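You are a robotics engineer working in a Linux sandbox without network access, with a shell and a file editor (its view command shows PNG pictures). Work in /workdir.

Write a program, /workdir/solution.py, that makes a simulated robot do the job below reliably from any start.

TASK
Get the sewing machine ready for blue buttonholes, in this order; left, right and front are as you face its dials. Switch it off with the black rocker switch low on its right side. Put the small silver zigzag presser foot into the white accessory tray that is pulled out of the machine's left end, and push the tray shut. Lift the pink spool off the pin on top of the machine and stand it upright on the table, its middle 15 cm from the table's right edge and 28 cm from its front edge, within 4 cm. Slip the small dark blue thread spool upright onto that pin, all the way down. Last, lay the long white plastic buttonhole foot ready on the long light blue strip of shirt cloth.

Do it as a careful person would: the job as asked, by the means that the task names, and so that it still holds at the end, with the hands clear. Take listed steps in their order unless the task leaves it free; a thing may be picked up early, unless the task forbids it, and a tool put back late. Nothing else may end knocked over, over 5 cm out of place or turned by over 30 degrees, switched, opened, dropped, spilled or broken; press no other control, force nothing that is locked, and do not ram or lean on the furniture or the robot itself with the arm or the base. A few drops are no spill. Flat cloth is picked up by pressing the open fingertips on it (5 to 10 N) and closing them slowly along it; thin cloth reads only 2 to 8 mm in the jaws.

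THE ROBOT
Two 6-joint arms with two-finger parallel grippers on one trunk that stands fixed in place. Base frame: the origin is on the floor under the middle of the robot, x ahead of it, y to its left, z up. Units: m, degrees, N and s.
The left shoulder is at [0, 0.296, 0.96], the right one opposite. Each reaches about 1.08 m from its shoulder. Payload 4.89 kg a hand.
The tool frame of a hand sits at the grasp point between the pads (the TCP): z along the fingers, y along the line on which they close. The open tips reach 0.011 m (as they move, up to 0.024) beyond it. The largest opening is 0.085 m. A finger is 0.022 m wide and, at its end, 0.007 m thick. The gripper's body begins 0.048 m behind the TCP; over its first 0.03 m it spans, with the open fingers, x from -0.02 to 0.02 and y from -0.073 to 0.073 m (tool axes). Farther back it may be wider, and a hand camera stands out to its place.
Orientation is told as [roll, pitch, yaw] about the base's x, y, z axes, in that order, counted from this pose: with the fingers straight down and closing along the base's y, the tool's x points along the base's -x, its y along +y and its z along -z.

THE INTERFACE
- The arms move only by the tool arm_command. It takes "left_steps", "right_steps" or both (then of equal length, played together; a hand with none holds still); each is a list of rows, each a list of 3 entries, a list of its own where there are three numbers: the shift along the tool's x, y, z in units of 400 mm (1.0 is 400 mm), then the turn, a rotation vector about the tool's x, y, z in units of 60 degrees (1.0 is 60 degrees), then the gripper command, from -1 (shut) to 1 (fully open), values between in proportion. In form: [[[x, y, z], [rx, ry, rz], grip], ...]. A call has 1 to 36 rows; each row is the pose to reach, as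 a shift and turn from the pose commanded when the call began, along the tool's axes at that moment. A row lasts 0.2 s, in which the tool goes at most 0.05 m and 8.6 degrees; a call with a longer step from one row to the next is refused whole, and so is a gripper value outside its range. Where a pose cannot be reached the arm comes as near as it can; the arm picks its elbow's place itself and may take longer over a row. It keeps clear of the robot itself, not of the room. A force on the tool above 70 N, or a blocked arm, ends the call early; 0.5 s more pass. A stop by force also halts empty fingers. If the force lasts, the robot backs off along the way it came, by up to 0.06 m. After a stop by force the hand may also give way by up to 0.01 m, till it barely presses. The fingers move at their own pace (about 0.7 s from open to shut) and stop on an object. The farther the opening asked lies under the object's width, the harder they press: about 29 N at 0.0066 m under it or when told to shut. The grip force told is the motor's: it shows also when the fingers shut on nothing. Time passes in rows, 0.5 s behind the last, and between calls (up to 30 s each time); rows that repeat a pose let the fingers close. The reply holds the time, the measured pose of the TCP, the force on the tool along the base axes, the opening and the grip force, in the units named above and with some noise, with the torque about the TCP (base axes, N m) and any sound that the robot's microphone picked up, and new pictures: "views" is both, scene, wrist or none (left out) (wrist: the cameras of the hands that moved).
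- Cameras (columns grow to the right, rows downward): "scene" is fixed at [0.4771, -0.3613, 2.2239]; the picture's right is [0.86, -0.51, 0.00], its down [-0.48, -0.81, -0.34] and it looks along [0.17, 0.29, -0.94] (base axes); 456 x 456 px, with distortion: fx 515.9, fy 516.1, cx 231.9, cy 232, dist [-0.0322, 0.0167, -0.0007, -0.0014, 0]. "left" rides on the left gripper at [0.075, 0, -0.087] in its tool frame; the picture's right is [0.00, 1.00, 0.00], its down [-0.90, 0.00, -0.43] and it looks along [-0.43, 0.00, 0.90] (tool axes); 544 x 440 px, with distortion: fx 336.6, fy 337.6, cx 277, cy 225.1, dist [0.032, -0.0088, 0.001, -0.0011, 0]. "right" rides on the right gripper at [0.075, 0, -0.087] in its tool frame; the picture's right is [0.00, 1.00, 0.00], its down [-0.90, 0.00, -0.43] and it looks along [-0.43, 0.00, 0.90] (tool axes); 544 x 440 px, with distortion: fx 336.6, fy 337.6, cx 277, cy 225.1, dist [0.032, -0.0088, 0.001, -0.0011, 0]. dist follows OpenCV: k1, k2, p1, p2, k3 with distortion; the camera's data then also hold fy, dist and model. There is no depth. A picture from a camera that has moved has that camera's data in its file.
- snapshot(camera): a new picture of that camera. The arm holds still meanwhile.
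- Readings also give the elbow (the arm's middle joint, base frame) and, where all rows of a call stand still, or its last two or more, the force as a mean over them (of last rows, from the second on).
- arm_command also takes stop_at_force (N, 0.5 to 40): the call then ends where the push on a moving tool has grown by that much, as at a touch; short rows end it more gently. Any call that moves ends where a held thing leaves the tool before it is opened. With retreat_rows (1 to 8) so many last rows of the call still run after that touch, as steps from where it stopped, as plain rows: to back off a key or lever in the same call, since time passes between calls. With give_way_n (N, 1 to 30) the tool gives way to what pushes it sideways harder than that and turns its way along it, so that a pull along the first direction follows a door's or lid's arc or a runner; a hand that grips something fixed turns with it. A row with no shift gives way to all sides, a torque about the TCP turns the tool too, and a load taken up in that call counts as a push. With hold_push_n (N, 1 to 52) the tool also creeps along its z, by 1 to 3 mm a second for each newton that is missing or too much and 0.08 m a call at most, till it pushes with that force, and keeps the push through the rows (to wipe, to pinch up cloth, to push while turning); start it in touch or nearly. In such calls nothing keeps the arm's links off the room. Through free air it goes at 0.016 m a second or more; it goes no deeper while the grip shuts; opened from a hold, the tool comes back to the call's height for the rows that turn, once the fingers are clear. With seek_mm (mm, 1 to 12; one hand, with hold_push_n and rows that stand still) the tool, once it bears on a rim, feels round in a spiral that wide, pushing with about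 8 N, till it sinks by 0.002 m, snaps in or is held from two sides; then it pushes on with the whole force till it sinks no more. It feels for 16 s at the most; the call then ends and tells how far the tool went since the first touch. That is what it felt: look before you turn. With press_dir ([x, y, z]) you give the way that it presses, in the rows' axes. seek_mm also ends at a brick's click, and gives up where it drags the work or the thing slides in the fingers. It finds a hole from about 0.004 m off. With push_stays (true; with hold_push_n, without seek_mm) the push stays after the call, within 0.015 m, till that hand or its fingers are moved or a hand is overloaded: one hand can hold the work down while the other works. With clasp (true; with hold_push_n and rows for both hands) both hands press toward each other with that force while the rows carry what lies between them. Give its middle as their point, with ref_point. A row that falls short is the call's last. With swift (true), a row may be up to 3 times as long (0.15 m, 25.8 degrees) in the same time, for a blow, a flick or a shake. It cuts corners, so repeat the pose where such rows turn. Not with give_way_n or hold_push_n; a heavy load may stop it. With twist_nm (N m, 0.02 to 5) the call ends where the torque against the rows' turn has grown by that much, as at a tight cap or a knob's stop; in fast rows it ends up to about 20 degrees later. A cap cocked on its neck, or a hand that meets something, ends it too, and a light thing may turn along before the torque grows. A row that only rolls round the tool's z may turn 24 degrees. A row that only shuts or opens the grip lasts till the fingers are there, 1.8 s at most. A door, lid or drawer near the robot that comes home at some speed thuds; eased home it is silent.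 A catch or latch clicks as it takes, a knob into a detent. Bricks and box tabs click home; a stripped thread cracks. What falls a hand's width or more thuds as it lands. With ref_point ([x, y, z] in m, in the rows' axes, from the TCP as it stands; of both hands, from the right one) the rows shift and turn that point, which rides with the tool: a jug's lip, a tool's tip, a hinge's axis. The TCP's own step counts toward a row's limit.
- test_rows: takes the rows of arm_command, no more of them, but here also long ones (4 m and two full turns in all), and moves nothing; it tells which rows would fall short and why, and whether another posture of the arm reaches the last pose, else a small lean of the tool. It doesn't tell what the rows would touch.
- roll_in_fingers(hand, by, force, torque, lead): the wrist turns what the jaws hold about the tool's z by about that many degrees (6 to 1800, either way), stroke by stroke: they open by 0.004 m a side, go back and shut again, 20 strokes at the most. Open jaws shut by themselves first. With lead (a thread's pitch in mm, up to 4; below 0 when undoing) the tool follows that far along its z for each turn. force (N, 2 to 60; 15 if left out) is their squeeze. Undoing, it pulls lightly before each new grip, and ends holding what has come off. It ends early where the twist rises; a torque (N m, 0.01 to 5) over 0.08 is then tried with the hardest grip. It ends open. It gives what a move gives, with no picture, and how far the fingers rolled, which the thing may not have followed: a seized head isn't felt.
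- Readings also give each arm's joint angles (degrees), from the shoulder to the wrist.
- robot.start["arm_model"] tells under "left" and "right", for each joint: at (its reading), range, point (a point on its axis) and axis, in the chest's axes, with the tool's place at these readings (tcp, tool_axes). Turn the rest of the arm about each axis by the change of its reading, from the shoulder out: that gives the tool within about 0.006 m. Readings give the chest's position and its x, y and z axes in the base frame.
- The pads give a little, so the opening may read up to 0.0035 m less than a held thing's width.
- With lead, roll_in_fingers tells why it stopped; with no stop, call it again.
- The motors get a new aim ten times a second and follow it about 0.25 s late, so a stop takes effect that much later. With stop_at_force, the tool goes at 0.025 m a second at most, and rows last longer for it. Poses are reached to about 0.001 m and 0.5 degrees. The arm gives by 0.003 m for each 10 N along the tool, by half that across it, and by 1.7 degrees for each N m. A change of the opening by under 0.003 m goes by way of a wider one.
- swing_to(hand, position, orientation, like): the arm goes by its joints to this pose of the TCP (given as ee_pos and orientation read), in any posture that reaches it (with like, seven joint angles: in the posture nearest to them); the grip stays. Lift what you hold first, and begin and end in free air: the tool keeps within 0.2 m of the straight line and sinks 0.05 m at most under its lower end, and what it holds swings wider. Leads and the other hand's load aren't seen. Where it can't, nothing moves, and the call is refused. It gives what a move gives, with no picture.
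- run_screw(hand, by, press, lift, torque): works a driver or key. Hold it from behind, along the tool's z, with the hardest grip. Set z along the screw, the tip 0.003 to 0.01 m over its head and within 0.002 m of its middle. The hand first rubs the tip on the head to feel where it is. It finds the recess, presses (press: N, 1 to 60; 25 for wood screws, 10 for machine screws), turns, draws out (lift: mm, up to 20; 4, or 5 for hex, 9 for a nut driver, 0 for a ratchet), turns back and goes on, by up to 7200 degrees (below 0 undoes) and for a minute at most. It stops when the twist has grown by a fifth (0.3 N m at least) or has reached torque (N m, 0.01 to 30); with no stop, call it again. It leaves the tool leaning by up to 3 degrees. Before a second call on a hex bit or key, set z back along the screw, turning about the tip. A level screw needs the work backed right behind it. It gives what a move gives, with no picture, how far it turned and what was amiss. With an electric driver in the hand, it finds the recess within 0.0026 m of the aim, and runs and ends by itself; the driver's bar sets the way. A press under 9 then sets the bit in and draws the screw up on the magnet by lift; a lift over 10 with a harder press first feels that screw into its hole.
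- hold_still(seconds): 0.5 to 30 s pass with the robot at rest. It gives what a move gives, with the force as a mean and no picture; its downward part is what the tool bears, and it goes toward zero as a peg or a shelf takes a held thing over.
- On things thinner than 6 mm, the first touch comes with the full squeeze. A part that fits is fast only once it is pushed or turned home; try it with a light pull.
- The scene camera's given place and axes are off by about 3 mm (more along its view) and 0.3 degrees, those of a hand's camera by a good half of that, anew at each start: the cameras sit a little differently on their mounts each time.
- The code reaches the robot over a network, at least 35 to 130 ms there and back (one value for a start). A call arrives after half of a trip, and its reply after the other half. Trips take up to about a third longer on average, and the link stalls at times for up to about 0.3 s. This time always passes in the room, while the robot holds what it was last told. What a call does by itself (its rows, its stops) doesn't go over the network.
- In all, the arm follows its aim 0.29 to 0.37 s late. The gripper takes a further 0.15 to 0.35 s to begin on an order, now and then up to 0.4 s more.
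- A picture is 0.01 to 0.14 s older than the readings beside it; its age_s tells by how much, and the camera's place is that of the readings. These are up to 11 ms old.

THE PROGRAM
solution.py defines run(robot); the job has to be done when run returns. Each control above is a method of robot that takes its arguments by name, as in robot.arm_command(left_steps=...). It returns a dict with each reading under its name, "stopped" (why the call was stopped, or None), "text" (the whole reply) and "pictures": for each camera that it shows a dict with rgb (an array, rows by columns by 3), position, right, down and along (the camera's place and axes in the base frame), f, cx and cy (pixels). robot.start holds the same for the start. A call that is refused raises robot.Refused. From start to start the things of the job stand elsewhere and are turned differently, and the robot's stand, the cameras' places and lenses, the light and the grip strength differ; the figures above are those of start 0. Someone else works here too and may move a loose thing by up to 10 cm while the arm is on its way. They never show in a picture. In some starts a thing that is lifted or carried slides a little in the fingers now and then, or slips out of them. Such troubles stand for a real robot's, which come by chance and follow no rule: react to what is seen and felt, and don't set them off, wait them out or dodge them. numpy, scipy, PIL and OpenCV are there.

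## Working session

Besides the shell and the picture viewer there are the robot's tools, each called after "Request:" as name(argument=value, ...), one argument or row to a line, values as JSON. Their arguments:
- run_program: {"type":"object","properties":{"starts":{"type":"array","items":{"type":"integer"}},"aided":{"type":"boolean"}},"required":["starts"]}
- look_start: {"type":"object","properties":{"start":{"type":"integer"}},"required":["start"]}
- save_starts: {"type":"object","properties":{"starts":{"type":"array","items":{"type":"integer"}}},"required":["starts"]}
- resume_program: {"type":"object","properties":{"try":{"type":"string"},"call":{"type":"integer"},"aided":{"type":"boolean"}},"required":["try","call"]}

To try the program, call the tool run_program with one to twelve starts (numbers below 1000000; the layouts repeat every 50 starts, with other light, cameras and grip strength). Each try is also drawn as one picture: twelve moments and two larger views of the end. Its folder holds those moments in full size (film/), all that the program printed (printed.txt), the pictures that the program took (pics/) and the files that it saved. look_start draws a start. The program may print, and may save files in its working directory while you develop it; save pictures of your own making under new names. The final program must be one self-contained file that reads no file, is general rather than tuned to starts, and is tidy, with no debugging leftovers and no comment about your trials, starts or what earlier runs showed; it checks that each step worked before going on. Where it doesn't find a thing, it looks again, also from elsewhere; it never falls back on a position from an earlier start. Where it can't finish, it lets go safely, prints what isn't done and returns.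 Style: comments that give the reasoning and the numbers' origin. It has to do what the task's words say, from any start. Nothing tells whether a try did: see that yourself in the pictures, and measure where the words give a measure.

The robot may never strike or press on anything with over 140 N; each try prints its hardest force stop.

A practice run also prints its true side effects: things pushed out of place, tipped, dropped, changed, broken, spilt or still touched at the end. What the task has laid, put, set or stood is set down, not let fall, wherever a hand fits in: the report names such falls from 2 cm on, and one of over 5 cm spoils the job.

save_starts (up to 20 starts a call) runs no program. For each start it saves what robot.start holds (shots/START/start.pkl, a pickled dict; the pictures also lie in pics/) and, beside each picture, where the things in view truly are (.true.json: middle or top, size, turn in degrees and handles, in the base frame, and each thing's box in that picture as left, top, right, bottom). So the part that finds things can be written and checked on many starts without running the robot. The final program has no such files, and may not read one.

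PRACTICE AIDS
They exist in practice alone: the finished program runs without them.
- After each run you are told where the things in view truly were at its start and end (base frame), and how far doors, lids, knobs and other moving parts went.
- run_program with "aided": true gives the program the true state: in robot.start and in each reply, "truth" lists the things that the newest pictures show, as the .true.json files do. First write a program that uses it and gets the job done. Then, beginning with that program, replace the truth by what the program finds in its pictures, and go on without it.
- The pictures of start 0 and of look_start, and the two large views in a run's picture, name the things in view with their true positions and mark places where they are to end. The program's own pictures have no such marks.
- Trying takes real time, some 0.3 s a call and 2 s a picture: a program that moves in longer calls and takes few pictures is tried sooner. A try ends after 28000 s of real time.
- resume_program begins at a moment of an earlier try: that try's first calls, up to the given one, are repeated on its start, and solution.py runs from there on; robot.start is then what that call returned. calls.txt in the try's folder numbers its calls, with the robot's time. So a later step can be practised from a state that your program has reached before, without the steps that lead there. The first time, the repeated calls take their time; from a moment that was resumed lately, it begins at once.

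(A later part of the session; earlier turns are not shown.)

Request:
run_program(
  starts=[169,172,173,179,180,181,183,184,185,186,187,189],
  aided=false,
)

```text
start 169: the program ran to its end; ended at 928 s after 567 calls; force stops 0; side effects: none; picture: runs/038_start169/film.png
truly, at the start (base frame, m): power switch middle [0.724, -0.199, 0.818], turned to 12.0 degrees (shut -12.0, open 12.0); zigzag presser foot middle [0.482, 0.107, 0.763], turned -32.0 degrees; accessory tray middle [0.721, 0.204, 0.812], slid to 0.1 (shut 0.0, open 0.1); thread spool middle [0.77, -0.126, 1.081], turned -59.0 degrees; table right end top [0.585, -0.01, 0.76], turned -90.0 degrees; thread spool middle [0.414, -0.059, 0.787], turned 134.0 degrees; spool pin top [0.77, -0.126, 1.054], turned -90.0 degrees; white buttonhole foot middle [0.556, 0.037, 0.764], turned 143.0 degrees; shirt placket strip middle [0.332, 0.015, 0.761]; thread tension dial middle [0.684, 0.013, 1.008], turned to -0.0 degrees (shut -50.0, open 50.0)
truly, at the end (base frame, m): accessory tray middle [0.721, 0.104, 0.812], slid to 0.0 (shut 0.0, open 0.1); thread spool middle [0.543, -0.072, 0.787], turned -60.0 degrees; table right end top [0.585, -0.01, 0.76], turned -90.0 degrees; thread spool middle [0.748, -0.149, 1.08], turned 51.0 degrees; spool pin top [0.77, -0.126, 1.054], turned -90.0 degrees; white buttonhole foot middle [0.556, 0.037, 0.764], turned 143.0 degrees; shirt placket strip middle [0.332, 0.015, 0.761]; winder spindle middle [0.726, -0.156, 1.06], turned to 0.0 degrees (shut 0.0, open 360.0); stitch dial middle [0.681, -0.146, 1.0], turned to -60.0 degrees (shut -100.0, open 100.0); bobbin winder middle [0.726, -0.149, 1.056], slid to 0.0 (shut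 0.0, open 0.01); hand wheel middle [0.747, -0.209, 0.998], turned to 0.0 degrees (shut 0.0, open 360.0)
truly, parts that move: power switch turns from -12 (shut) to 12 (open) degrees: 12 at the start, -12 to 12 on the way, -12 at the end; accessory tray slides from 0 (shut) to 100 (open) mm: 100 at the start, -0 to 100 on the way, 0 at the end; thread tension dial turns from -50 (shut) to 50 (open) degrees: -0 at the start, -0 to -0 on the way, -0 at the end; reverse key slides from 0 (shut) to 3 (open) mm: -0 at the start, -0 to -0 on the way, -0 at the end; winder spindle turns from 0 (shut) to 360 (open) degrees: -0 at the start, -0 to -0 on the way, 0 at the end; bobbin winder slides from 0 (shut) to 10 (open) mm: 0 at the start, 0 to 0 on the way, 0 at the end; stitch dial turns from -100 (shut) to 100 (open) degrees: -60 at the start, -60 to -60 on the way, -60 at the end; hand wheel turns from 0 (shut) to 360 (open) degrees: 0 at the start, 0 to 0 on the way, 0 at the end
Trouble: the blue spool is not all the way down on the pin.
Trouble: the blue spool is nowhere to be seen on the table.
Trouble: the blue spool is nowhere to be seen on the table.
Trouble: the blue spool is nowhere to be seen on the table.
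Trouble: the blue spool is nowhere to be seen on the table.
Trouble: the blue spool is nowhere to be seen on the table.
Trouble: the blue spool is nowhere to be seen on the table.
Trouble: the blue spool is nowhere to be seen on the table.
Stopped: the blue spool is nowhere to be seen on the table. Not done: slipping the blue spool onto the pin; laying the buttonhole foot on the strip; seeing that the pink spool still stands on its place.

start 172: the program ran to its end; ended at 201 s after 150 calls; force stops 0; side effects: none; picture: runs/038_start172/film.png
truly, at the start (base frame, m): power switch middle [0.824, -0.149, 0.818], turned to 12.0 degrees (shut -12.0, open 12.0); zigzag presser foot middle [0.701, 0.124, 0.763], turned -170.0 degrees; accessory tray top [0.829, 0.212, 0.782], turned -90.0 degrees; accessory tray middle [0.821, 0.254, 0.812], slid to 0.1 (shut 0.0, open 0.1); thread spool middle [0.87, -0.076, 1.081], turned -59.0 degrees; table right end top [0.685, 0.04, 0.76], turned -90.0 degrees; thread spool middle [0.577, -0.032, 0.787], turned 135.0 degrees; spool pin top [0.87, -0.076, 1.054], turned -90.0 degrees; white buttonhole foot middle [0.624, 0.098, 0.764], turned 55.0 degrees; shirt placket strip middle [0.432, 0.065, 0.761]
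truly, at the end (base frame, m): zigzag presser foot middle [0.702, 0.171, 0.763], turned 15.0 degrees; accessory tray top [0.829, 0.212, 0.782], turned -90.0 degrees; accessory tray middle [0.821, 0.254, 0.812], slid to 0.1 (shut 0.0, open 0.1); thread spool middle [0.87, -0.076, 1.081], turned -59.0 degrees; table right end top [0.685, 0.04, 0.76], turned -90.0 degrees; thread spool middle [0.577, -0.032, 0.787], turned 135.0 degrees; spool pin top [0.87, -0.076, 1.054], turned -90.0 degrees; white buttonhole foot middle [0.624, 0.098, 0.764], turned 55.0 degrees; shirt placket strip middle [0.432, 0.065, 0.761]
truly, parts that move: power switch turns from -12 (shut) to 12 (open) degrees: 12 at the start, -12 to 12 on the way, -12 at the end; accessory tray slides from 0 (shut) to 100 (open) mm: 100 at the start, 100 to 100 on the way, 100 at the end; winder spindle turns from 0 (shut) to 360 (open) degrees: -0 at the start, -0 to -0 on the way, -0 at the end; bobbin winder slides from 0 (shut) to 10 (open) mm: 0 at the start, 0 to 0 on the way, 0 at the end; stitch dial turns from -100 (shut) to 100 (open) degrees: -60 at the start, -60 to -60 on the way, -60 at the end; thread tension dial turns from -50 (shut) to 50 (open) degrees: -0 at the start, -0 to -0 on the way, 0 at the end; hand wheel turns from 0 (shut) to 360 (open) degrees: 0 at the start, 0 to 0 on the way, 0 at the end; stitch length dial turns from -90 (shut) to 90 (open) degrees: 45 at the start, 45 to 45 on the way, 45 at the end
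Trouble: the zigzag foot slipped out of the fingers.
Trouble: the fingertips did not come down beside the zigzag foot.
Trouble: the fingertips did not come down beside the zigzag foot.
Trouble: the fingertips did not come down beside the zigzag foot.
Trouble: the fingertips did not come down beside the zigzag foot.
Trouble: the fingertips did not come down beside the zigzag foot.
Trouble: the fingertips did not come down beside the zigzag foot.
Trouble: the fingertips did not come down beside the zigzag foot.
Stopped: the fingertips did not come down beside the zigzag foot. Not done: putting the zigzag foot into the tray; shutting the tray; standing the pink spool on the table; slipping the blue spool onto the pin; laying the buttonhole foot on the strip; seeing that the pink spool still stands on its place.

start 173: the program ran to its end; ended at 303 s after 179 calls; force stops 0; side effects: none; picture: runs/038_start173/film.png
truly, at the start (base frame, m): power switch middle [0.774, -0.149, 0.818], turned to 12.0 degrees (shut -12.0, open 12.0); zigzag presser foot middle [0.596, 0.221, 0.763], turned 80.0 degrees; accessory tray top [0.779, 0.212, 0.782], turned -90.0 degrees; accessory tray middle [0.771, 0.254, 0.812], slid to 0.1 (shut 0.0, open 0.1); thread spool middle [0.82, -0.076, 1.081], turned -59.0 degrees; table right end top [0.635, 0.04, 0.76], turned -90.0 degrees; thread spool middle [0.545, -0.051, 0.787], turned 130.0 degrees; spool pin top [0.82, -0.076, 1.054], turned -90.0 degrees; white buttonhole foot middle [0.55, 0.051, 0.764], turned -98.0 degrees; shirt placket strip middle [0.382, 0.065, 0.761]; thread tension dial middle [0.734, 0.063, 1.008], turned to -0.0 degrees (shut -50.0, open 50.0); reverse key middle [0.737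, 0.125, 0.972], slid to -0.0 (shut 0.0, open 0.003)
truly, at the end (base frame, m): accessory tray middle [0.771, 0.154, 0.812], slid to 0.0 (shut 0.0, open 0.1); thread spool middle [0.596, -0.011, 0.787], turned -65.0 degrees; table right end top [0.635, 0.04, 0.76], turned -90.0 degrees; thread spool middle [0.819, -0.076, 1.081], turned 56.0 degrees; spool pin top [0.82, -0.076, 1.054], turned -90.0 degrees; white buttonhole foot middle [0.385, 0.073, 0.765], turned 176.0 degrees; shirt placket strip middle [0.382, 0.065, 0.761]
truly, parts that move: power switch turns from -12 (shut) to 12 (open) degrees: 12 at the start, -12 to 12 on the way, -12 at the end; accessory tray slides from 0 (shut) to 100 (open) mm: 100 at the start, -0 to 100 on the way, 0 at the end; thread tension dial turns from -50 (shut) to 50 (open) degrees: -0 at the start, -0 to -0 on the way, -0 at the end; reverse key slides from 0 (shut) to 3 (open) mm: -0 at the start, -0 to -0 on the way, -0 at the end; winder spindle turns from 0 (shut) to 360 (open) degrees: -0 at the start, -0 to -0 on the way, -0 at the end; bobbin winder slides from 0 (shut) to 10 (open) mm: 0 at the start, 0 to 0 on the way, 0 at the end; stitch dial turns from -100 (shut) to 100 (open) degrees: -60 at the start, -60 to -60 on the way, -60 at the end; hand wheel turns from 0 (shut) to 360 (open) degrees: 0 at the start, 0 to 0 on the way, -0 at the end
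All steps are done.

start 179: the program ran to its end; ended at 365 s after 215 calls; force stops 0; side effects: none; picture: runs/038_start179/film.png
truly, at the start (base frame, m): zigzag presser foot middle [0.471, 0.093, 0.763], turned 82.0 degrees; accessory tray top [0.779, 0.112, 0.782], turned -90.0 degrees; accessory tray middle [0.771, 0.154, 0.812], slid to 0.1 (shut 0.0, open 0.1); thread spool middle [0.82, -0.176, 1.081], turned -59.0 degrees; table right end top [0.635, -0.06, 0.76], turned -90.0 degrees; thread spool middle [0.488, -0.153, 0.787], turned 160.0 degrees; spool pin top [0.82, -0.176, 1.054], turned -90.0 degrees; white buttonhole foot middle [0.589, 0.025, 0.764], turned -112.0 degrees; shirt placket strip middle [0.382, -0.035, 0.761]
truly, at the end (base frame, m): power switch middle [0.774, -0.249, 0.818], turned to -12.0 degrees (shut -12.0, open 12.0); accessory tray middle [0.771, 0.054, 0.812], slid to 0.0 (shut 0.0, open 0.1); thread spool middle [0.581, -0.101, 0.787], turned -44.0 degrees; table right end top [0.635, -0.06, 0.76], turned -90.0 degrees; thread spool middle [0.819, -0.177, 1.081], turned 86.0 degrees; spool pin top [0.82, -0.176, 1.054], turned -90.0 degrees; white buttonhole foot middle [0.386, -0.028, 0.765], turned 177.0 degrees; shirt placket strip middle [0.382, -0.035, 0.761]; stitch dial middle [0.731, -0.196, 1.0], turned to -60.0 degrees (shut -100.0, open 100.0); winder spindle middle [0.776, -0.206, 1.06], turned to -0.0 degrees (shut 0.0, open 360.0); bobbin winder middle [0.776, -0.199, 1.056], slid to 0.0 (shut 0.0, open 0.01)
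truly, parts that move: accessory tray slides from 0 (shut) to 100 (open) mm: 100 at the start, -0 to 100 on the way, 0 at the end; winder spindle turns from 0 (shut) to 360 (open) degrees: -0 at the start, -0 to -0 on the way, -0 at the end; bobbin winder slides from 0 (shut) to 10 (open) mm: 0 at the start, 0 to 0 on the way, 0 at the end; stitch dial turns from -100 (shut) to 100 (open) degrees: -60 at the start, -60 to -60 on the way, -60 at the end; thread tension dial turns from -50 (shut) to 50 (open) degrees: -0 at the start, -0 to -0 on the way, -0 at the end; hand wheel turns from 0 (shut) to 360 (open) degrees: 0 at the start, 0 to 0 on the way, 0 at the end; power switch turns from -12 (shut) to 12 (open) degrees: 12 at the start, -12 to 12 on the way, -12 at the end; stitch length dial turns from -90 (shut) to 90 (open) degrees: 45 at the start, 45 to 45 on the way, 45 at the end
Trouble: the fingers missed the zigzag foot.
Trouble: the buttonhole foot slipped out of the fingers.
All steps are done.

start 180: the program ran to its end; ended at 365 s after 206 calls; force stops 0; side effects: none; picture: runs/038_start180/film.png
truly, at the start (base frame, m): power switch middle [0.824, -0.099, 0.818], turned to 12.0 degrees (shut -12.0, open 12.0); zigzag presser foot middle [0.526, 0.227, 0.763], turned -142.0 degrees; accessory tray top [0.829, 0.262, 0.782], turned -90.0 degrees; accessory tray middle [0.821, 0.304, 0.812], slid to 0.1 (shut 0.0, open 0.1); thread spool middle [0.87, -0.026, 1.081], turned -59.0 degrees; table right end top [0.685, 0.09, 0.76], turned -90.0 degrees; thread spool middle [0.537, -0.007, 0.787], turned -93.0 degrees; white buttonhole foot middle [0.624, 0.167, 0.764], turned 42.0 degrees; shirt placket strip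 middle [0.432, 0.115, 0.761]
truly, at the end (base frame, m): power switch middle [0.824, -0.099, 0.818], turned to -12.0 degrees (shut -12.0, open 12.0); accessory tray middle [0.821, 0.204, 0.812], slid to 0.0 (shut 0.0, open 0.1); thread spool middle [0.636, 0.051, 0.787], turned -56.0 degrees; table right end top [0.685, 0.09, 0.76], turned -90.0 degrees; thread spool middle [0.87, -0.027, 1.081], turned -158.0 degrees; white buttonhole foot middle [0.43, 0.102, 0.765], turned -4.0 degrees; shirt placket strip middle [0.432, 0.115, 0.761]
truly, parts that move: power switch turns from -12 (shut) to 12 (open) degrees: 12 at the start, -12 to 12 on the way, -12 at the end; accessory tray slides from 0 (shut) to 100 (open) mm: 100 at the start, -0 to 100 on the way, 0 at the end; winder spindle turns from 0 (shut) to 360 (open) degrees: -0 at the start, -0 to -0 on the way, -0 at the end; bobbin winder slides from 0 (shut) to 10 (open) mm: 0 at the start, 0 to 0 on the way, 0 at the end; stitch dial turns from -100 (shut) to 100 (open) degrees: -60 at the start, -60 to -60 on the way, -60 at the end; thread tension dial turns from -50 (shut) to 50 (open) degrees: -0 at the start, -0 to -0 on the way, -0 at the end; hand wheel turns from 0 (shut) to 360 (open) degrees: 0 at the start, 0 to 0 on the way, 0 at the end; stitch length dial turns from -90 (shut) to 90 (open) degrees: 45 at the start, 45 to 45 on the way, 45 at the end
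Trouble: the fingers missed the zigzag foot.
All steps are done.

start 181: the program ran to its end; ended at 391 s after 221 calls; force stops 0; side effects: none; picture: runs/038_start181/film.png
truly, at the start (base frame, m): power switch middle [0.924, -0.199, 0.818], turned to 12.0 degrees (shut -12.0, open 12.0); zigzag presser foot middle [0.663, 0.106, 0.763], turned -5.0 degrees; accessory tray top [0.929, 0.162, 0.782], turned -90.0 degrees; accessory tray middle [0.921, 0.204, 0.812], slid to 0.1 (shut 0.0, open 0.1); thread spool middle [0.97, -0.126, 1.081], turned -59.0 degrees; table right end top [0.785, -0.01, 0.76], turned -90.0 degrees; thread spool middle [0.609, -0.108, 0.787], turned 15.0 degrees; spool pin top [0.97, -0.126, 1.054], turned -90.0 degrees; white buttonhole foot middle [0.707, 0.052, 0.764], turned -90.0 degrees; shirt placket strip middle [0.532, 0.015, 0.761]
truly, at the end (base frame, m): power switch middle [0.924, -0.199, 0.818], turned to -12.0 degrees (shut -12.0, open 12.0); accessory tray middle [0.921, 0.104, 0.812], slid to 0.0 (shut 0.0, open 0.1); thread spool middle [0.733, -0.046, 0.787], turned -55.0 degrees; table right end top [0.785, -0.01, 0.76], turned -90.0 degrees; thread spool middle [0.97, -0.126, 1.081], turned -50.0 degrees; spool pin top [0.97, -0.126, 1.054], turned -90.0 degrees; white buttonhole foot middle [0.53, 0.006, 0.765], turned -4.0 degrees; shirt placket strip middle [0.531, 0.015, 0.761]
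truly, parts that move: power switch turns from -12 (shut) to 12 (open) degrees: 12 at the start, -12 to 12 on the way, -12 at the end; accessory tray slides from 0 (shut) to 100 (open) mm: 100 at the start, -0 to 100 on the way, 0 at the end; winder spindle turns from 0 (shut) to 360 (open) degrees: -0 at the start, -0 to -0 on the way, -0 at the end; bobbin winder slides from 0 (shut) to 10 (open) mm: 0 at the start, 0 to 0 on the way, 0 at the end; stitch dial turns from -100 (shut) to 100 (open) degrees: -60 at the start, -60 to -60 on the way, -60 at the end; thread tension dial turns from -50 (shut) to 50 (open) degrees: -0 at the start, -0 to -0 on the way, 0 at the end; hand wheel turns from 0 (shut) to 360 (open) degrees: 0 at the start, 0 to 0 on the way, 0 at the end; stitch length dial turns from -90 (shut) to 90 (open) degrees: 45 at the start, 45 to 45 on the way, 45 at the end
Trouble: the tray has not gone all the way in.
Trouble: the tray has not gone all the way in.
All steps are done.

start 183: the program ran to its end; ended at 302 s after 177 calls; force stops 0; side effects: none; picture: runs/038_start183/film.png
truly, at the start (base frame, m): power switch middle [0.824, -0.149, 0.818], turned to 12.0 degrees (shut -12.0, open 12.0); zigzag presser foot middle [0.542, 0.196, 0.763], turned 83.0 degrees; accessory tray top [0.829, 0.212, 0.782], turned -90.0 degrees; accessory tray middle [0.821, 0.254, 0.812], slid to 0.1 (shut 0.0, open 0.1); thread spool middle [0.87, -0.076, 1.081], turned -59.0 degrees; table right end top [0.685, 0.04, 0.76], turned -90.0 degrees; thread spool middle [0.627, -0.055, 0.787], turned 93.0 degrees; white buttonhole foot middle [0.611, 0.18, 0.764], turned -33.0 degrees; shirt placket strip middle [0.432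, 0.065, 0.761]
truly, at the end (base frame, m): accessory tray middle [0.821, 0.154, 0.812], slid to 0.0 (shut 0.0, open 0.1); thread spool middle [0.636, 0.029, 0.787], turned -50.0 degrees; table right end top [0.685, 0.04, 0.76], turned -90.0 degrees; thread spool middle [0.87, -0.076, 1.081], turned 32.0 degrees; white buttonhole foot middle [0.432, 0.057, 0.765], turned -4.0 degrees; shirt placket strip middle [0.432, 0.065, 0.761]
truly, parts that move: power switch turns from -12 (shut) to 12 (open) degrees: 12 at the start, -12 to 12 on the way, -12 at the end; accessory tray slides from 0 (shut) to 100 (open) mm: 100 at the start, -0 to 100 on the way, 0 at the end; winder spindle turns from 0 (shut) to 360 (open) degrees: -0 at the start, -0 to -0 on the way, -0 at the end; bobbin winder slides from 0 (shut) to 10 (open) mm: 0 at the start, 0 to 0 on the way, 0 at the end; stitch dial turns from -100 (shut) to 100 (open) degrees: -60 at the start, -60 to -60 on the way, -60 at the end; thread tension dial turns from -50 (shut) to 50 (open) degrees: -0 at the start, -0 to -0 on the way, -0 at the end; hand wheel turns from 0 (shut) to 360 (open) degrees: 0 at the start, 0 to 0 on the way, 0 at the end; stitch length dial turns from -90 (shut) to 90 (open) degrees: 45 at the start, 45 to 45 on the way, 45 at the end
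All steps are done.

start 184: the program ran to its end; ended at 320 s after 181 calls; force stops 0; side effects: none; picture: runs/038_start184/film.png
truly, at the start (base frame, m): power switch middle [0.724, -0.199, 0.818], turned to 12.0 degrees (shut -12.0, open 12.0); zigzag presser foot middle [0.604, 0.085, 0.763], turned -86.0 degrees; accessory tray middle [0.721, 0.204, 0.812], slid to 0.1 (shut 0.0, open 0.1); thread spool middle [0.77, -0.126, 1.081], turned -59.0 degrees; table right end top [0.585, -0.01, 0.76], turned -90.0 degrees; thread spool middle [0.479, -0.101, 0.787], turned 165.0 degrees; spool pin top [0.77, -0.126, 1.054], turned -90.0 degrees; white buttonhole foot middle [0.507, 0.052, 0.764], turned -90.0 degrees; shirt placket strip middle [0.332, 0.015, 0.761]
truly, at the end (base frame, m): power switch middle [0.724, -0.199, 0.818], turned to -12.0 degrees (shut -12.0, open 12.0); accessory tray middle [0.721, 0.104, 0.812], slid to 0.0 (shut 0.0, open 0.1); thread spool middle [0.543, -0.048, 0.787], turned -60.0 degrees; table right end top [0.585, -0.01, 0.76], turned -90.0 degrees; thread spool middle [0.769, -0.126, 1.081], turned 94.0 degrees; white buttonhole foot middle [0.335, 0.021, 0.765], turned 176.0 degrees; shirt placket strip middle [0.333, 0.015, 0.761]; winder spindle middle [0.726, -0.156, 1.06], turned to -0.0 degrees (shut 0.0, open 360.0); stitch dial middle [0.681, -0.146, 1.0], turned to -60.0 degrees (shut -100.0, open 100.0); bobbin winder middle [0.726, -0.149, 1.056], slid to 0.0 (shut 0.0, open 0.01); hand wheel middle [0.747, -0.209, 0.998], turned to 0.0 degrees (shut 0.0, open 360.0)
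truly, parts that move: power switch turns from -12 (shut) to 12 (open) degrees: 12 at the start, -12 to 12 on the way, -12 at the end; accessory tray slides from 0 (shut) to 100 (open) mm: 100 at the start, -0 to 100 on the way, 0 at the end; reverse key slides from 0 (shut) to 3 (open) mm: -0 at the start, -0 to -0 on the way, -0 at the end; thread tension dial turns from -50 (shut) to 50 (open) degrees: -0 at the start, -0 to -0 on the way, -0 at the end; winder spindle turns from 0 (shut) to 360 (open) degrees: -0 at the start, -0 to -0 on the way, -0 at the end; bobbin winder slides from 0 (shut) to 10 (open) mm: 0 at the start, 0 to 0 on the way, 0 at the end; stitch dial turns from -100 (shut) to 100 (open) degrees: -60 at the start, -60 to -60 on the way, -60 at the end; hand wheel turns from 0 (shut) to 360 (open) degrees: 0 at the start, 0 to 0 on the way, 0 at the end
All steps are done.

start 185: the program ran to its end; ended at 311 s after 178 calls; force stops 0; side effects: none; picture: runs/038_start185/film.png
truly, at the start (base frame, m): power switch middle [0.874, -0.049, 0.818], turned to 12.0 degrees (shut -12.0, open 12.0); zigzag presser foot middle [0.707, 0.328, 0.763], turned -103.0 degrees; accessory tray middle [0.871, 0.354, 0.812], slid to 0.1 (shut 0.0, open 0.1); thread spool middle [0.92, 0.024, 1.081], turned -59.0 degrees; table right end top [0.735, 0.14, 0.76], turned -90.0 degrees; thread spool middle [0.735, 0.081, 0.787], turned -146.0 degrees; spool pin top [0.92, 0.024, 1.054], turned -90.0 degrees; white buttonhole foot middle [0.648, 0.202, 0.764], turned 168.0 degrees; shirt placket strip middle [0.482, 0.165, 0.761]
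truly, at the end (base frame, m): power switch middle [0.874, -0.049, 0.818], turned to -12.0 degrees (shut -12.0, open 12.0); accessory tray middle [0.871, 0.254, 0.812], slid to 0.0 (shut 0.0, open 0.1); thread spool middle [0.676, 0.103, 0.787], turned -65.0 degrees; table right end top [0.735, 0.14, 0.76], turned -90.0 degrees; thread spool middle [0.919, 0.024, 1.081], turned 179.0 degrees; spool pin top [0.92, 0.024, 1.054], turned -90.0 degrees; white buttonhole foot middle [0.487, 0.175, 0.765], turned 176.0 degrees; shirt placket strip middle [0.483, 0.165, 0.761]
truly, parts that move: power switch turns from -12 (shut) to 12 (open) degrees: 12 at the start, -12 to 12 on the way, -12 at the end; accessory tray slides from 0 (shut) to 100 (open) mm: 100 at the start, -0 to 100 on the way, 0 at the end; winder spindle turns from 0 (shut) to 360 (open) degrees: -0 at the start, -0 to -0 on the way, -0 at the end; bobbin winder slides from 0 (shut) to 10 (open) mm: 0 at the start, 0 to 0 on the way, 0 at the end; stitch dial turns from -100 (shut) to 100 (open) degrees: -60 at the start, -60 to -60 on the way, -60 at the end; thread tension dial turns from -50 (shut) to 50 (open) degrees: -0 at the start, -0 to -0 on the way, -0 at the end; hand wheel turns from 0 (shut) to 360 (open) degrees: 0 at the start, 0 to 0 on the way, 0 at the end; stitch length dial turns from -90 (shut) to 90 (open) degrees: 45 at the start, 45 to 45 on the way, 45 at the end
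All steps are done.

start 186: the program ran to its end; ended at 340 s after 199 calls; force stops 0; side effects: none; picture: runs/038_start186/film.png
truly, at the start (base frame, m): power switch middle [0.874, -0.049, 0.818], turned to 12.0 degrees (shut -12.0, open 12.0); zigzag presser foot middle [0.704, 0.272, 0.763], turned 164.0 degrees; accessory tray top [0.879, 0.312, 0.782], turned -90.0 degrees; accessory tray middle [0.871, 0.354, 0.812], slid to 0.1 (shut 0.0, open 0.1); thread spool middle [0.92, 0.024, 1.081], turned -59.0 degrees; table right end top [0.735, 0.14, 0.76], turned -90.0 degrees; thread spool middle [0.623, 0.1, 0.787], turned -151.0 degrees; spool pin top [0.92, 0.024, 1.054], turned -90.0 degrees; white buttonhole foot middle [0.648, 0.208, 0.764], turned 2.0 degrees; shirt placket strip middle [0.482, 0.165, 0.761]
truly, at the end (base frame, m): power switch middle [0.874, -0.049, 0.818], turned to -12.0 degrees (shut -12.0, open 12.0); accessory tray middle [0.871, 0.254, 0.812], slid to 0.0 (shut 0.0, open 0.1); thread spool middle [0.703, 0.086, 0.787], turned -34.0 degrees; table right end top [0.735, 0.14, 0.76], turned -90.0 degrees; thread spool middle [0.92, 0.025, 1.081], turned 152.0 degrees; spool pin top [0.92, 0.024, 1.054], turned -90.0 degrees; white buttonhole foot middle [0.484, 0.158, 0.765], turned -3.0 degrees; shirt placket strip middle [0.482, 0.165, 0.761]
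truly, parts that move: power switch turns from -12 (shut) to 12 (open) degrees: 12 at the start, -12 to 12 on the way, -12 at the end; accessory tray slides from 0 (shut) to 100 (open) mm: 100 at the start, -0 to 100 on the way, 0 at the end; winder spindle turns from 0 (shut) to 360 (open) degrees: -0 at the start, -0 to -0 on the way, -0 at the end; bobbin winder slides from 0 (shut) to 10 (open) mm: 0 at the start, 0 to 0 on the way, 0 at the end; stitch dial turns from -100 (shut) to 100 (open) degrees: -60 at the start, -60 to -60 on the way, -60 at the end; thread tension dial turns from -50 (shut) to 50 (open) degrees: -0 at the start, -0 to -0 on the way, -0 at the end; hand wheel turns from 0 (shut) to 360 (open) degrees: 0 at the start, 0 to 0 on the way, 0 at the end; stitch length dial turns from -90 (shut) to 90 (open) degrees: 45 at the start, 45 to 45 on the way, 45 at the end
Trouble: the buttonhole foot slipped out of the fingers.
All steps are done.

start 187: the program ran to its end; ended at 304 s after 176 calls; force stops 0; side effects: none; picture: runs/038_start187/film.png
truly, at the start (base frame, m): power switch middle [0.874, -0.149, 0.818], turned to 12.0 degrees (shut -12.0, open 12.0); zigzag presser foot middle [0.582, 0.23, 0.763], turned 174.0 degrees; accessory tray middle [0.871, 0.254, 0.812], slid to 0.1 (shut 0.0, open 0.1); thread spool middle [0.92, -0.076, 1.081], turned -59.0 degrees; table right end top [0.735, 0.04, 0.76], turned -90.0 degrees; thread spool middle [0.573, -0.047, 0.787], turned -97.0 degrees; spool pin top [0.92, -0.076, 1.054], turned -90.0 degrees; white buttonhole foot middle [0.675, 0.117, 0.764], turned -40.0 degrees; shirt placket strip middle [0.482, 0.065, 0.761]
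truly, at the end (base frame, m): power switch middle [0.874, -0.149, 0.818], turned to -12.0 degrees (shut -12.0, open 12.0); accessory tray middle [0.871, 0.154, 0.812], slid to 0.0 (shut 0.0, open 0.1); thread spool middle [0.685, 0.002, 0.787], turned -64.0 degrees; table right end top [0.735, 0.04, 0.76], turned -90.0 degrees; thread spool middle [0.919, -0.075, 1.081], turned -158.0 degrees; spool pin top [0.92, -0.076, 1.054], turned -90.0 degrees; white buttonhole foot middle [0.482, 0.057, 0.765], turned -3.0 degrees; shirt placket strip middle [0.482, 0.065, 0.761]
truly, parts that move: power switch turns from -12 (shut) to 12 (open) degrees: 12 at the start, -12 to 12 on the way, -12 at the end; accessory tray slides from 0 (shut) to 100 (open) mm: 100 at the start, -0 to 100 on the way, 0 at the end; winder spindle turns from 0 (shut) to 360 (open) degrees: -0 at the start, -0 to -0 on the way, -0 at the end; bobbin winder slides from 0 (shut) to 10 (open) mm: 0 at the start, 0 to 0 on the way, 0 at the end; stitch dial turns from -100 (shut) to 100 (open) degrees: -60 at the start, -60 to -60 on the way, -60 at the end; thread tension dial turns from -50 (shut) to 50 (open) degrees: -0 at the start, -0 to -0 on the way, -0 at the end; hand wheel turns from 0 (shut) to 360 (open) degrees: 0 at the start, 0 to 0 on the way, 0 at the end; stitch length dial turns from -90 (shut) to 90 (open) degrees: 45 at the start, 45 to 45 on the way, 45 at the end
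All steps are done.

start 189: the program ran to its end; ended at 316 s after 175 calls; force stops 0; side effects: none; picture: runs/038_start189/film.png
truly, at the start (base frame, m): power switch middle [0.774, -0.049, 0.818], turned to 12.0 degrees (shut -12.0, open 12.0); zigzag presser foot middle [0.49, 0.221, 0.763], turned -73.0 degrees; accessory tray top [0.779, 0.312, 0.782], turned -90.0 degrees; accessory tray middle [0.771, 0.354, 0.812], slid to 0.1 (shut 0.0, open 0.1); thread spool middle [0.82, 0.024, 1.081], turned -59.0 degrees; table right end top [0.635, 0.14, 0.76], turned -90.0 degrees; thread spool middle [0.501, 0.078, 0.787], turned -40.0 degrees; spool pin top [0.82, 0.024, 1.054], turned -90.0 degrees; white buttonhole foot middle [0.592, 0.197, 0.764], turned -42.0 degrees; shirt placket strip middle [0.382, 0.165, 0.761]; stitch dial middle [0.731, 0.004, 1.0], turned to -60.0 degrees (shut -100.0, open 100.0); winder spindle middle [0.776, -0.006, 1.06], turned to -0.0 degrees (shut 0.0, open 360.0); bobbin winder middle [0.776, 0.001, 1.056], slid to 0.0 (shut 0.0, open 0.01)
truly, at the end (base frame, m): power switch middle [0.774, -0.049, 0.818], turned to -12.0 degrees (shut -12.0, open 12.0); accessory tray middle [0.771, 0.254, 0.812], slid to 0.0 (shut 0.0, open 0.1); thread spool middle [0.591, 0.095, 0.787], turned -59.0 degrees; table right end top [0.635, 0.14, 0.76], turned -90.0 degrees; thread spool middle [0.819, 0.025, 1.081], turned -110.0 degrees; spool pin top [0.82, 0.024, 1.054], turned -90.0 degrees; white buttonhole foot middle [0.38, 0.158, 0.765], turned -3.0 degrees; shirt placket strip middle [0.382, 0.165, 0.761]
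truly, parts that move: power switch turns from -12 (shut) to 12 (open) degrees: 12 at the start, -12 to 12 on the way, -12 at the end; accessory tray slides from 0 (shut) to 100 (open) mm: 100 at the start, -0 to 100 on the way, 0 at the end; stitch dial turns from -100 (shut) to 100 (open) degrees: -60 at the start, -60 to -60 on the way, -60 at the end; winder spindle turns from 0 (shut) to 360 (open) degrees: -0 at the start, -0 to -0 on the way, -0 at the end; bobbin winder slides from 0 (shut) to 10 (open) mm: 0 at the start, 0 to 0 on the way, 0 at the end; thread tension dial turns from -50 (shut) to 50 (open) degrees: -0 at the start, -0 to -0 on the way, 0 at the end; reverse key slides from 0 (shut) to 3 (open) mm: -0 at the start, -0 to -0 on the way, -0 at the end; start and stop key slides from 0 (shut) to 3 (open) mm: -0 at the start, -0 to -0 on the way, -0 at the end
All steps are done.
```

```bash
cd /workdir && wc -l src/* && ls *.py *.sh && cat mk.sh && ls runs/038_start169 runs/038_start172 && ls runs/038_start172/pics | grep png | tr '\n' ' '
```

```text
   122 src/00_head.py
   154 src/10_picture.py
   120 src/20_arm.py
    86 src/25_room.py
   316 src/30_hand.py
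   136 src/40_machine.py
    57 src/42_parts.py
   160 src/44_spools.py
   224 src/45_things.py
   814 src/50_job.py
  2189 total
aided.py
calib_test.py
dev.py
e0.py
e1.py
e10.py
e11.py
e2.py
e3.py
e4.py
e5.py
e6.py
e7.py
e8.py
e9.py
ev.sh
final_0715.py
geo.py
kin.py
learn.py
mk.sh
mont.py
reach.py
rep.py
runlog.py
sets.py
setup.py
short.sh
solution.py
spy.py
t1.py
t10.py
t11.py
t12.py
t13.py
t13b.py
t14.py
t15.py
t16.py
t17.py
t18.py
t2.py
t20.py
t21.py
t22.py
t23.py
t24.py
t25.py
t26.py
t27.py
t28.py
t29.py
t3.py
t30.py
t31.py
t32.py
t33.py
t34.py
t35.py
t36.py
t37.py
t4.py
t5.py
t6.py
t7.py
t8.py
t9.py
tab.py
truth.py
unused.py
zz.py
zz2.py
zz3.py
zz4.py
# usage: mk.sh exp.py [start]  -> solution.py for practice
cat src/[0-9]*.py > solution.py
python3 - "$2" >> solution.py <<'P'
import pickle,sys
if sys.argv[1]:
    s=pickle.load(open(f'/workdir/shots/{sys.argv[1]}/start.pkl','rb'))
    print('\nSTART0=',repr({k:s[k] for k in('arm_model','chest position')}))
P
cat spy.py $1 >> solution.py
runs/038_start169:
calls.txt
film
film.png
pics
printed.txt
solution.py

runs/038_start172:
calls.txt
film
film.png
pics
printed.txt
solution.py
000_left.png 000_right.png 000_scene.png 003_left.png 006_right.png 013_right.png 016_right.png 021_right.png 026_right.png 034_right.png 040_left.png 044_left.png 048_left.png 065_left.png 068_left.png 072_left.png 082_left.png 085_left.png 089_left.png 098_left.png 102_left.png 105_left.png 115_left.png 118_left.png 121_left.png 131_left.png 134_left.png 137_left.png 147_left.png 150_left.png 153_left.png 162_left.png 166_left.png 169_left.png 
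```

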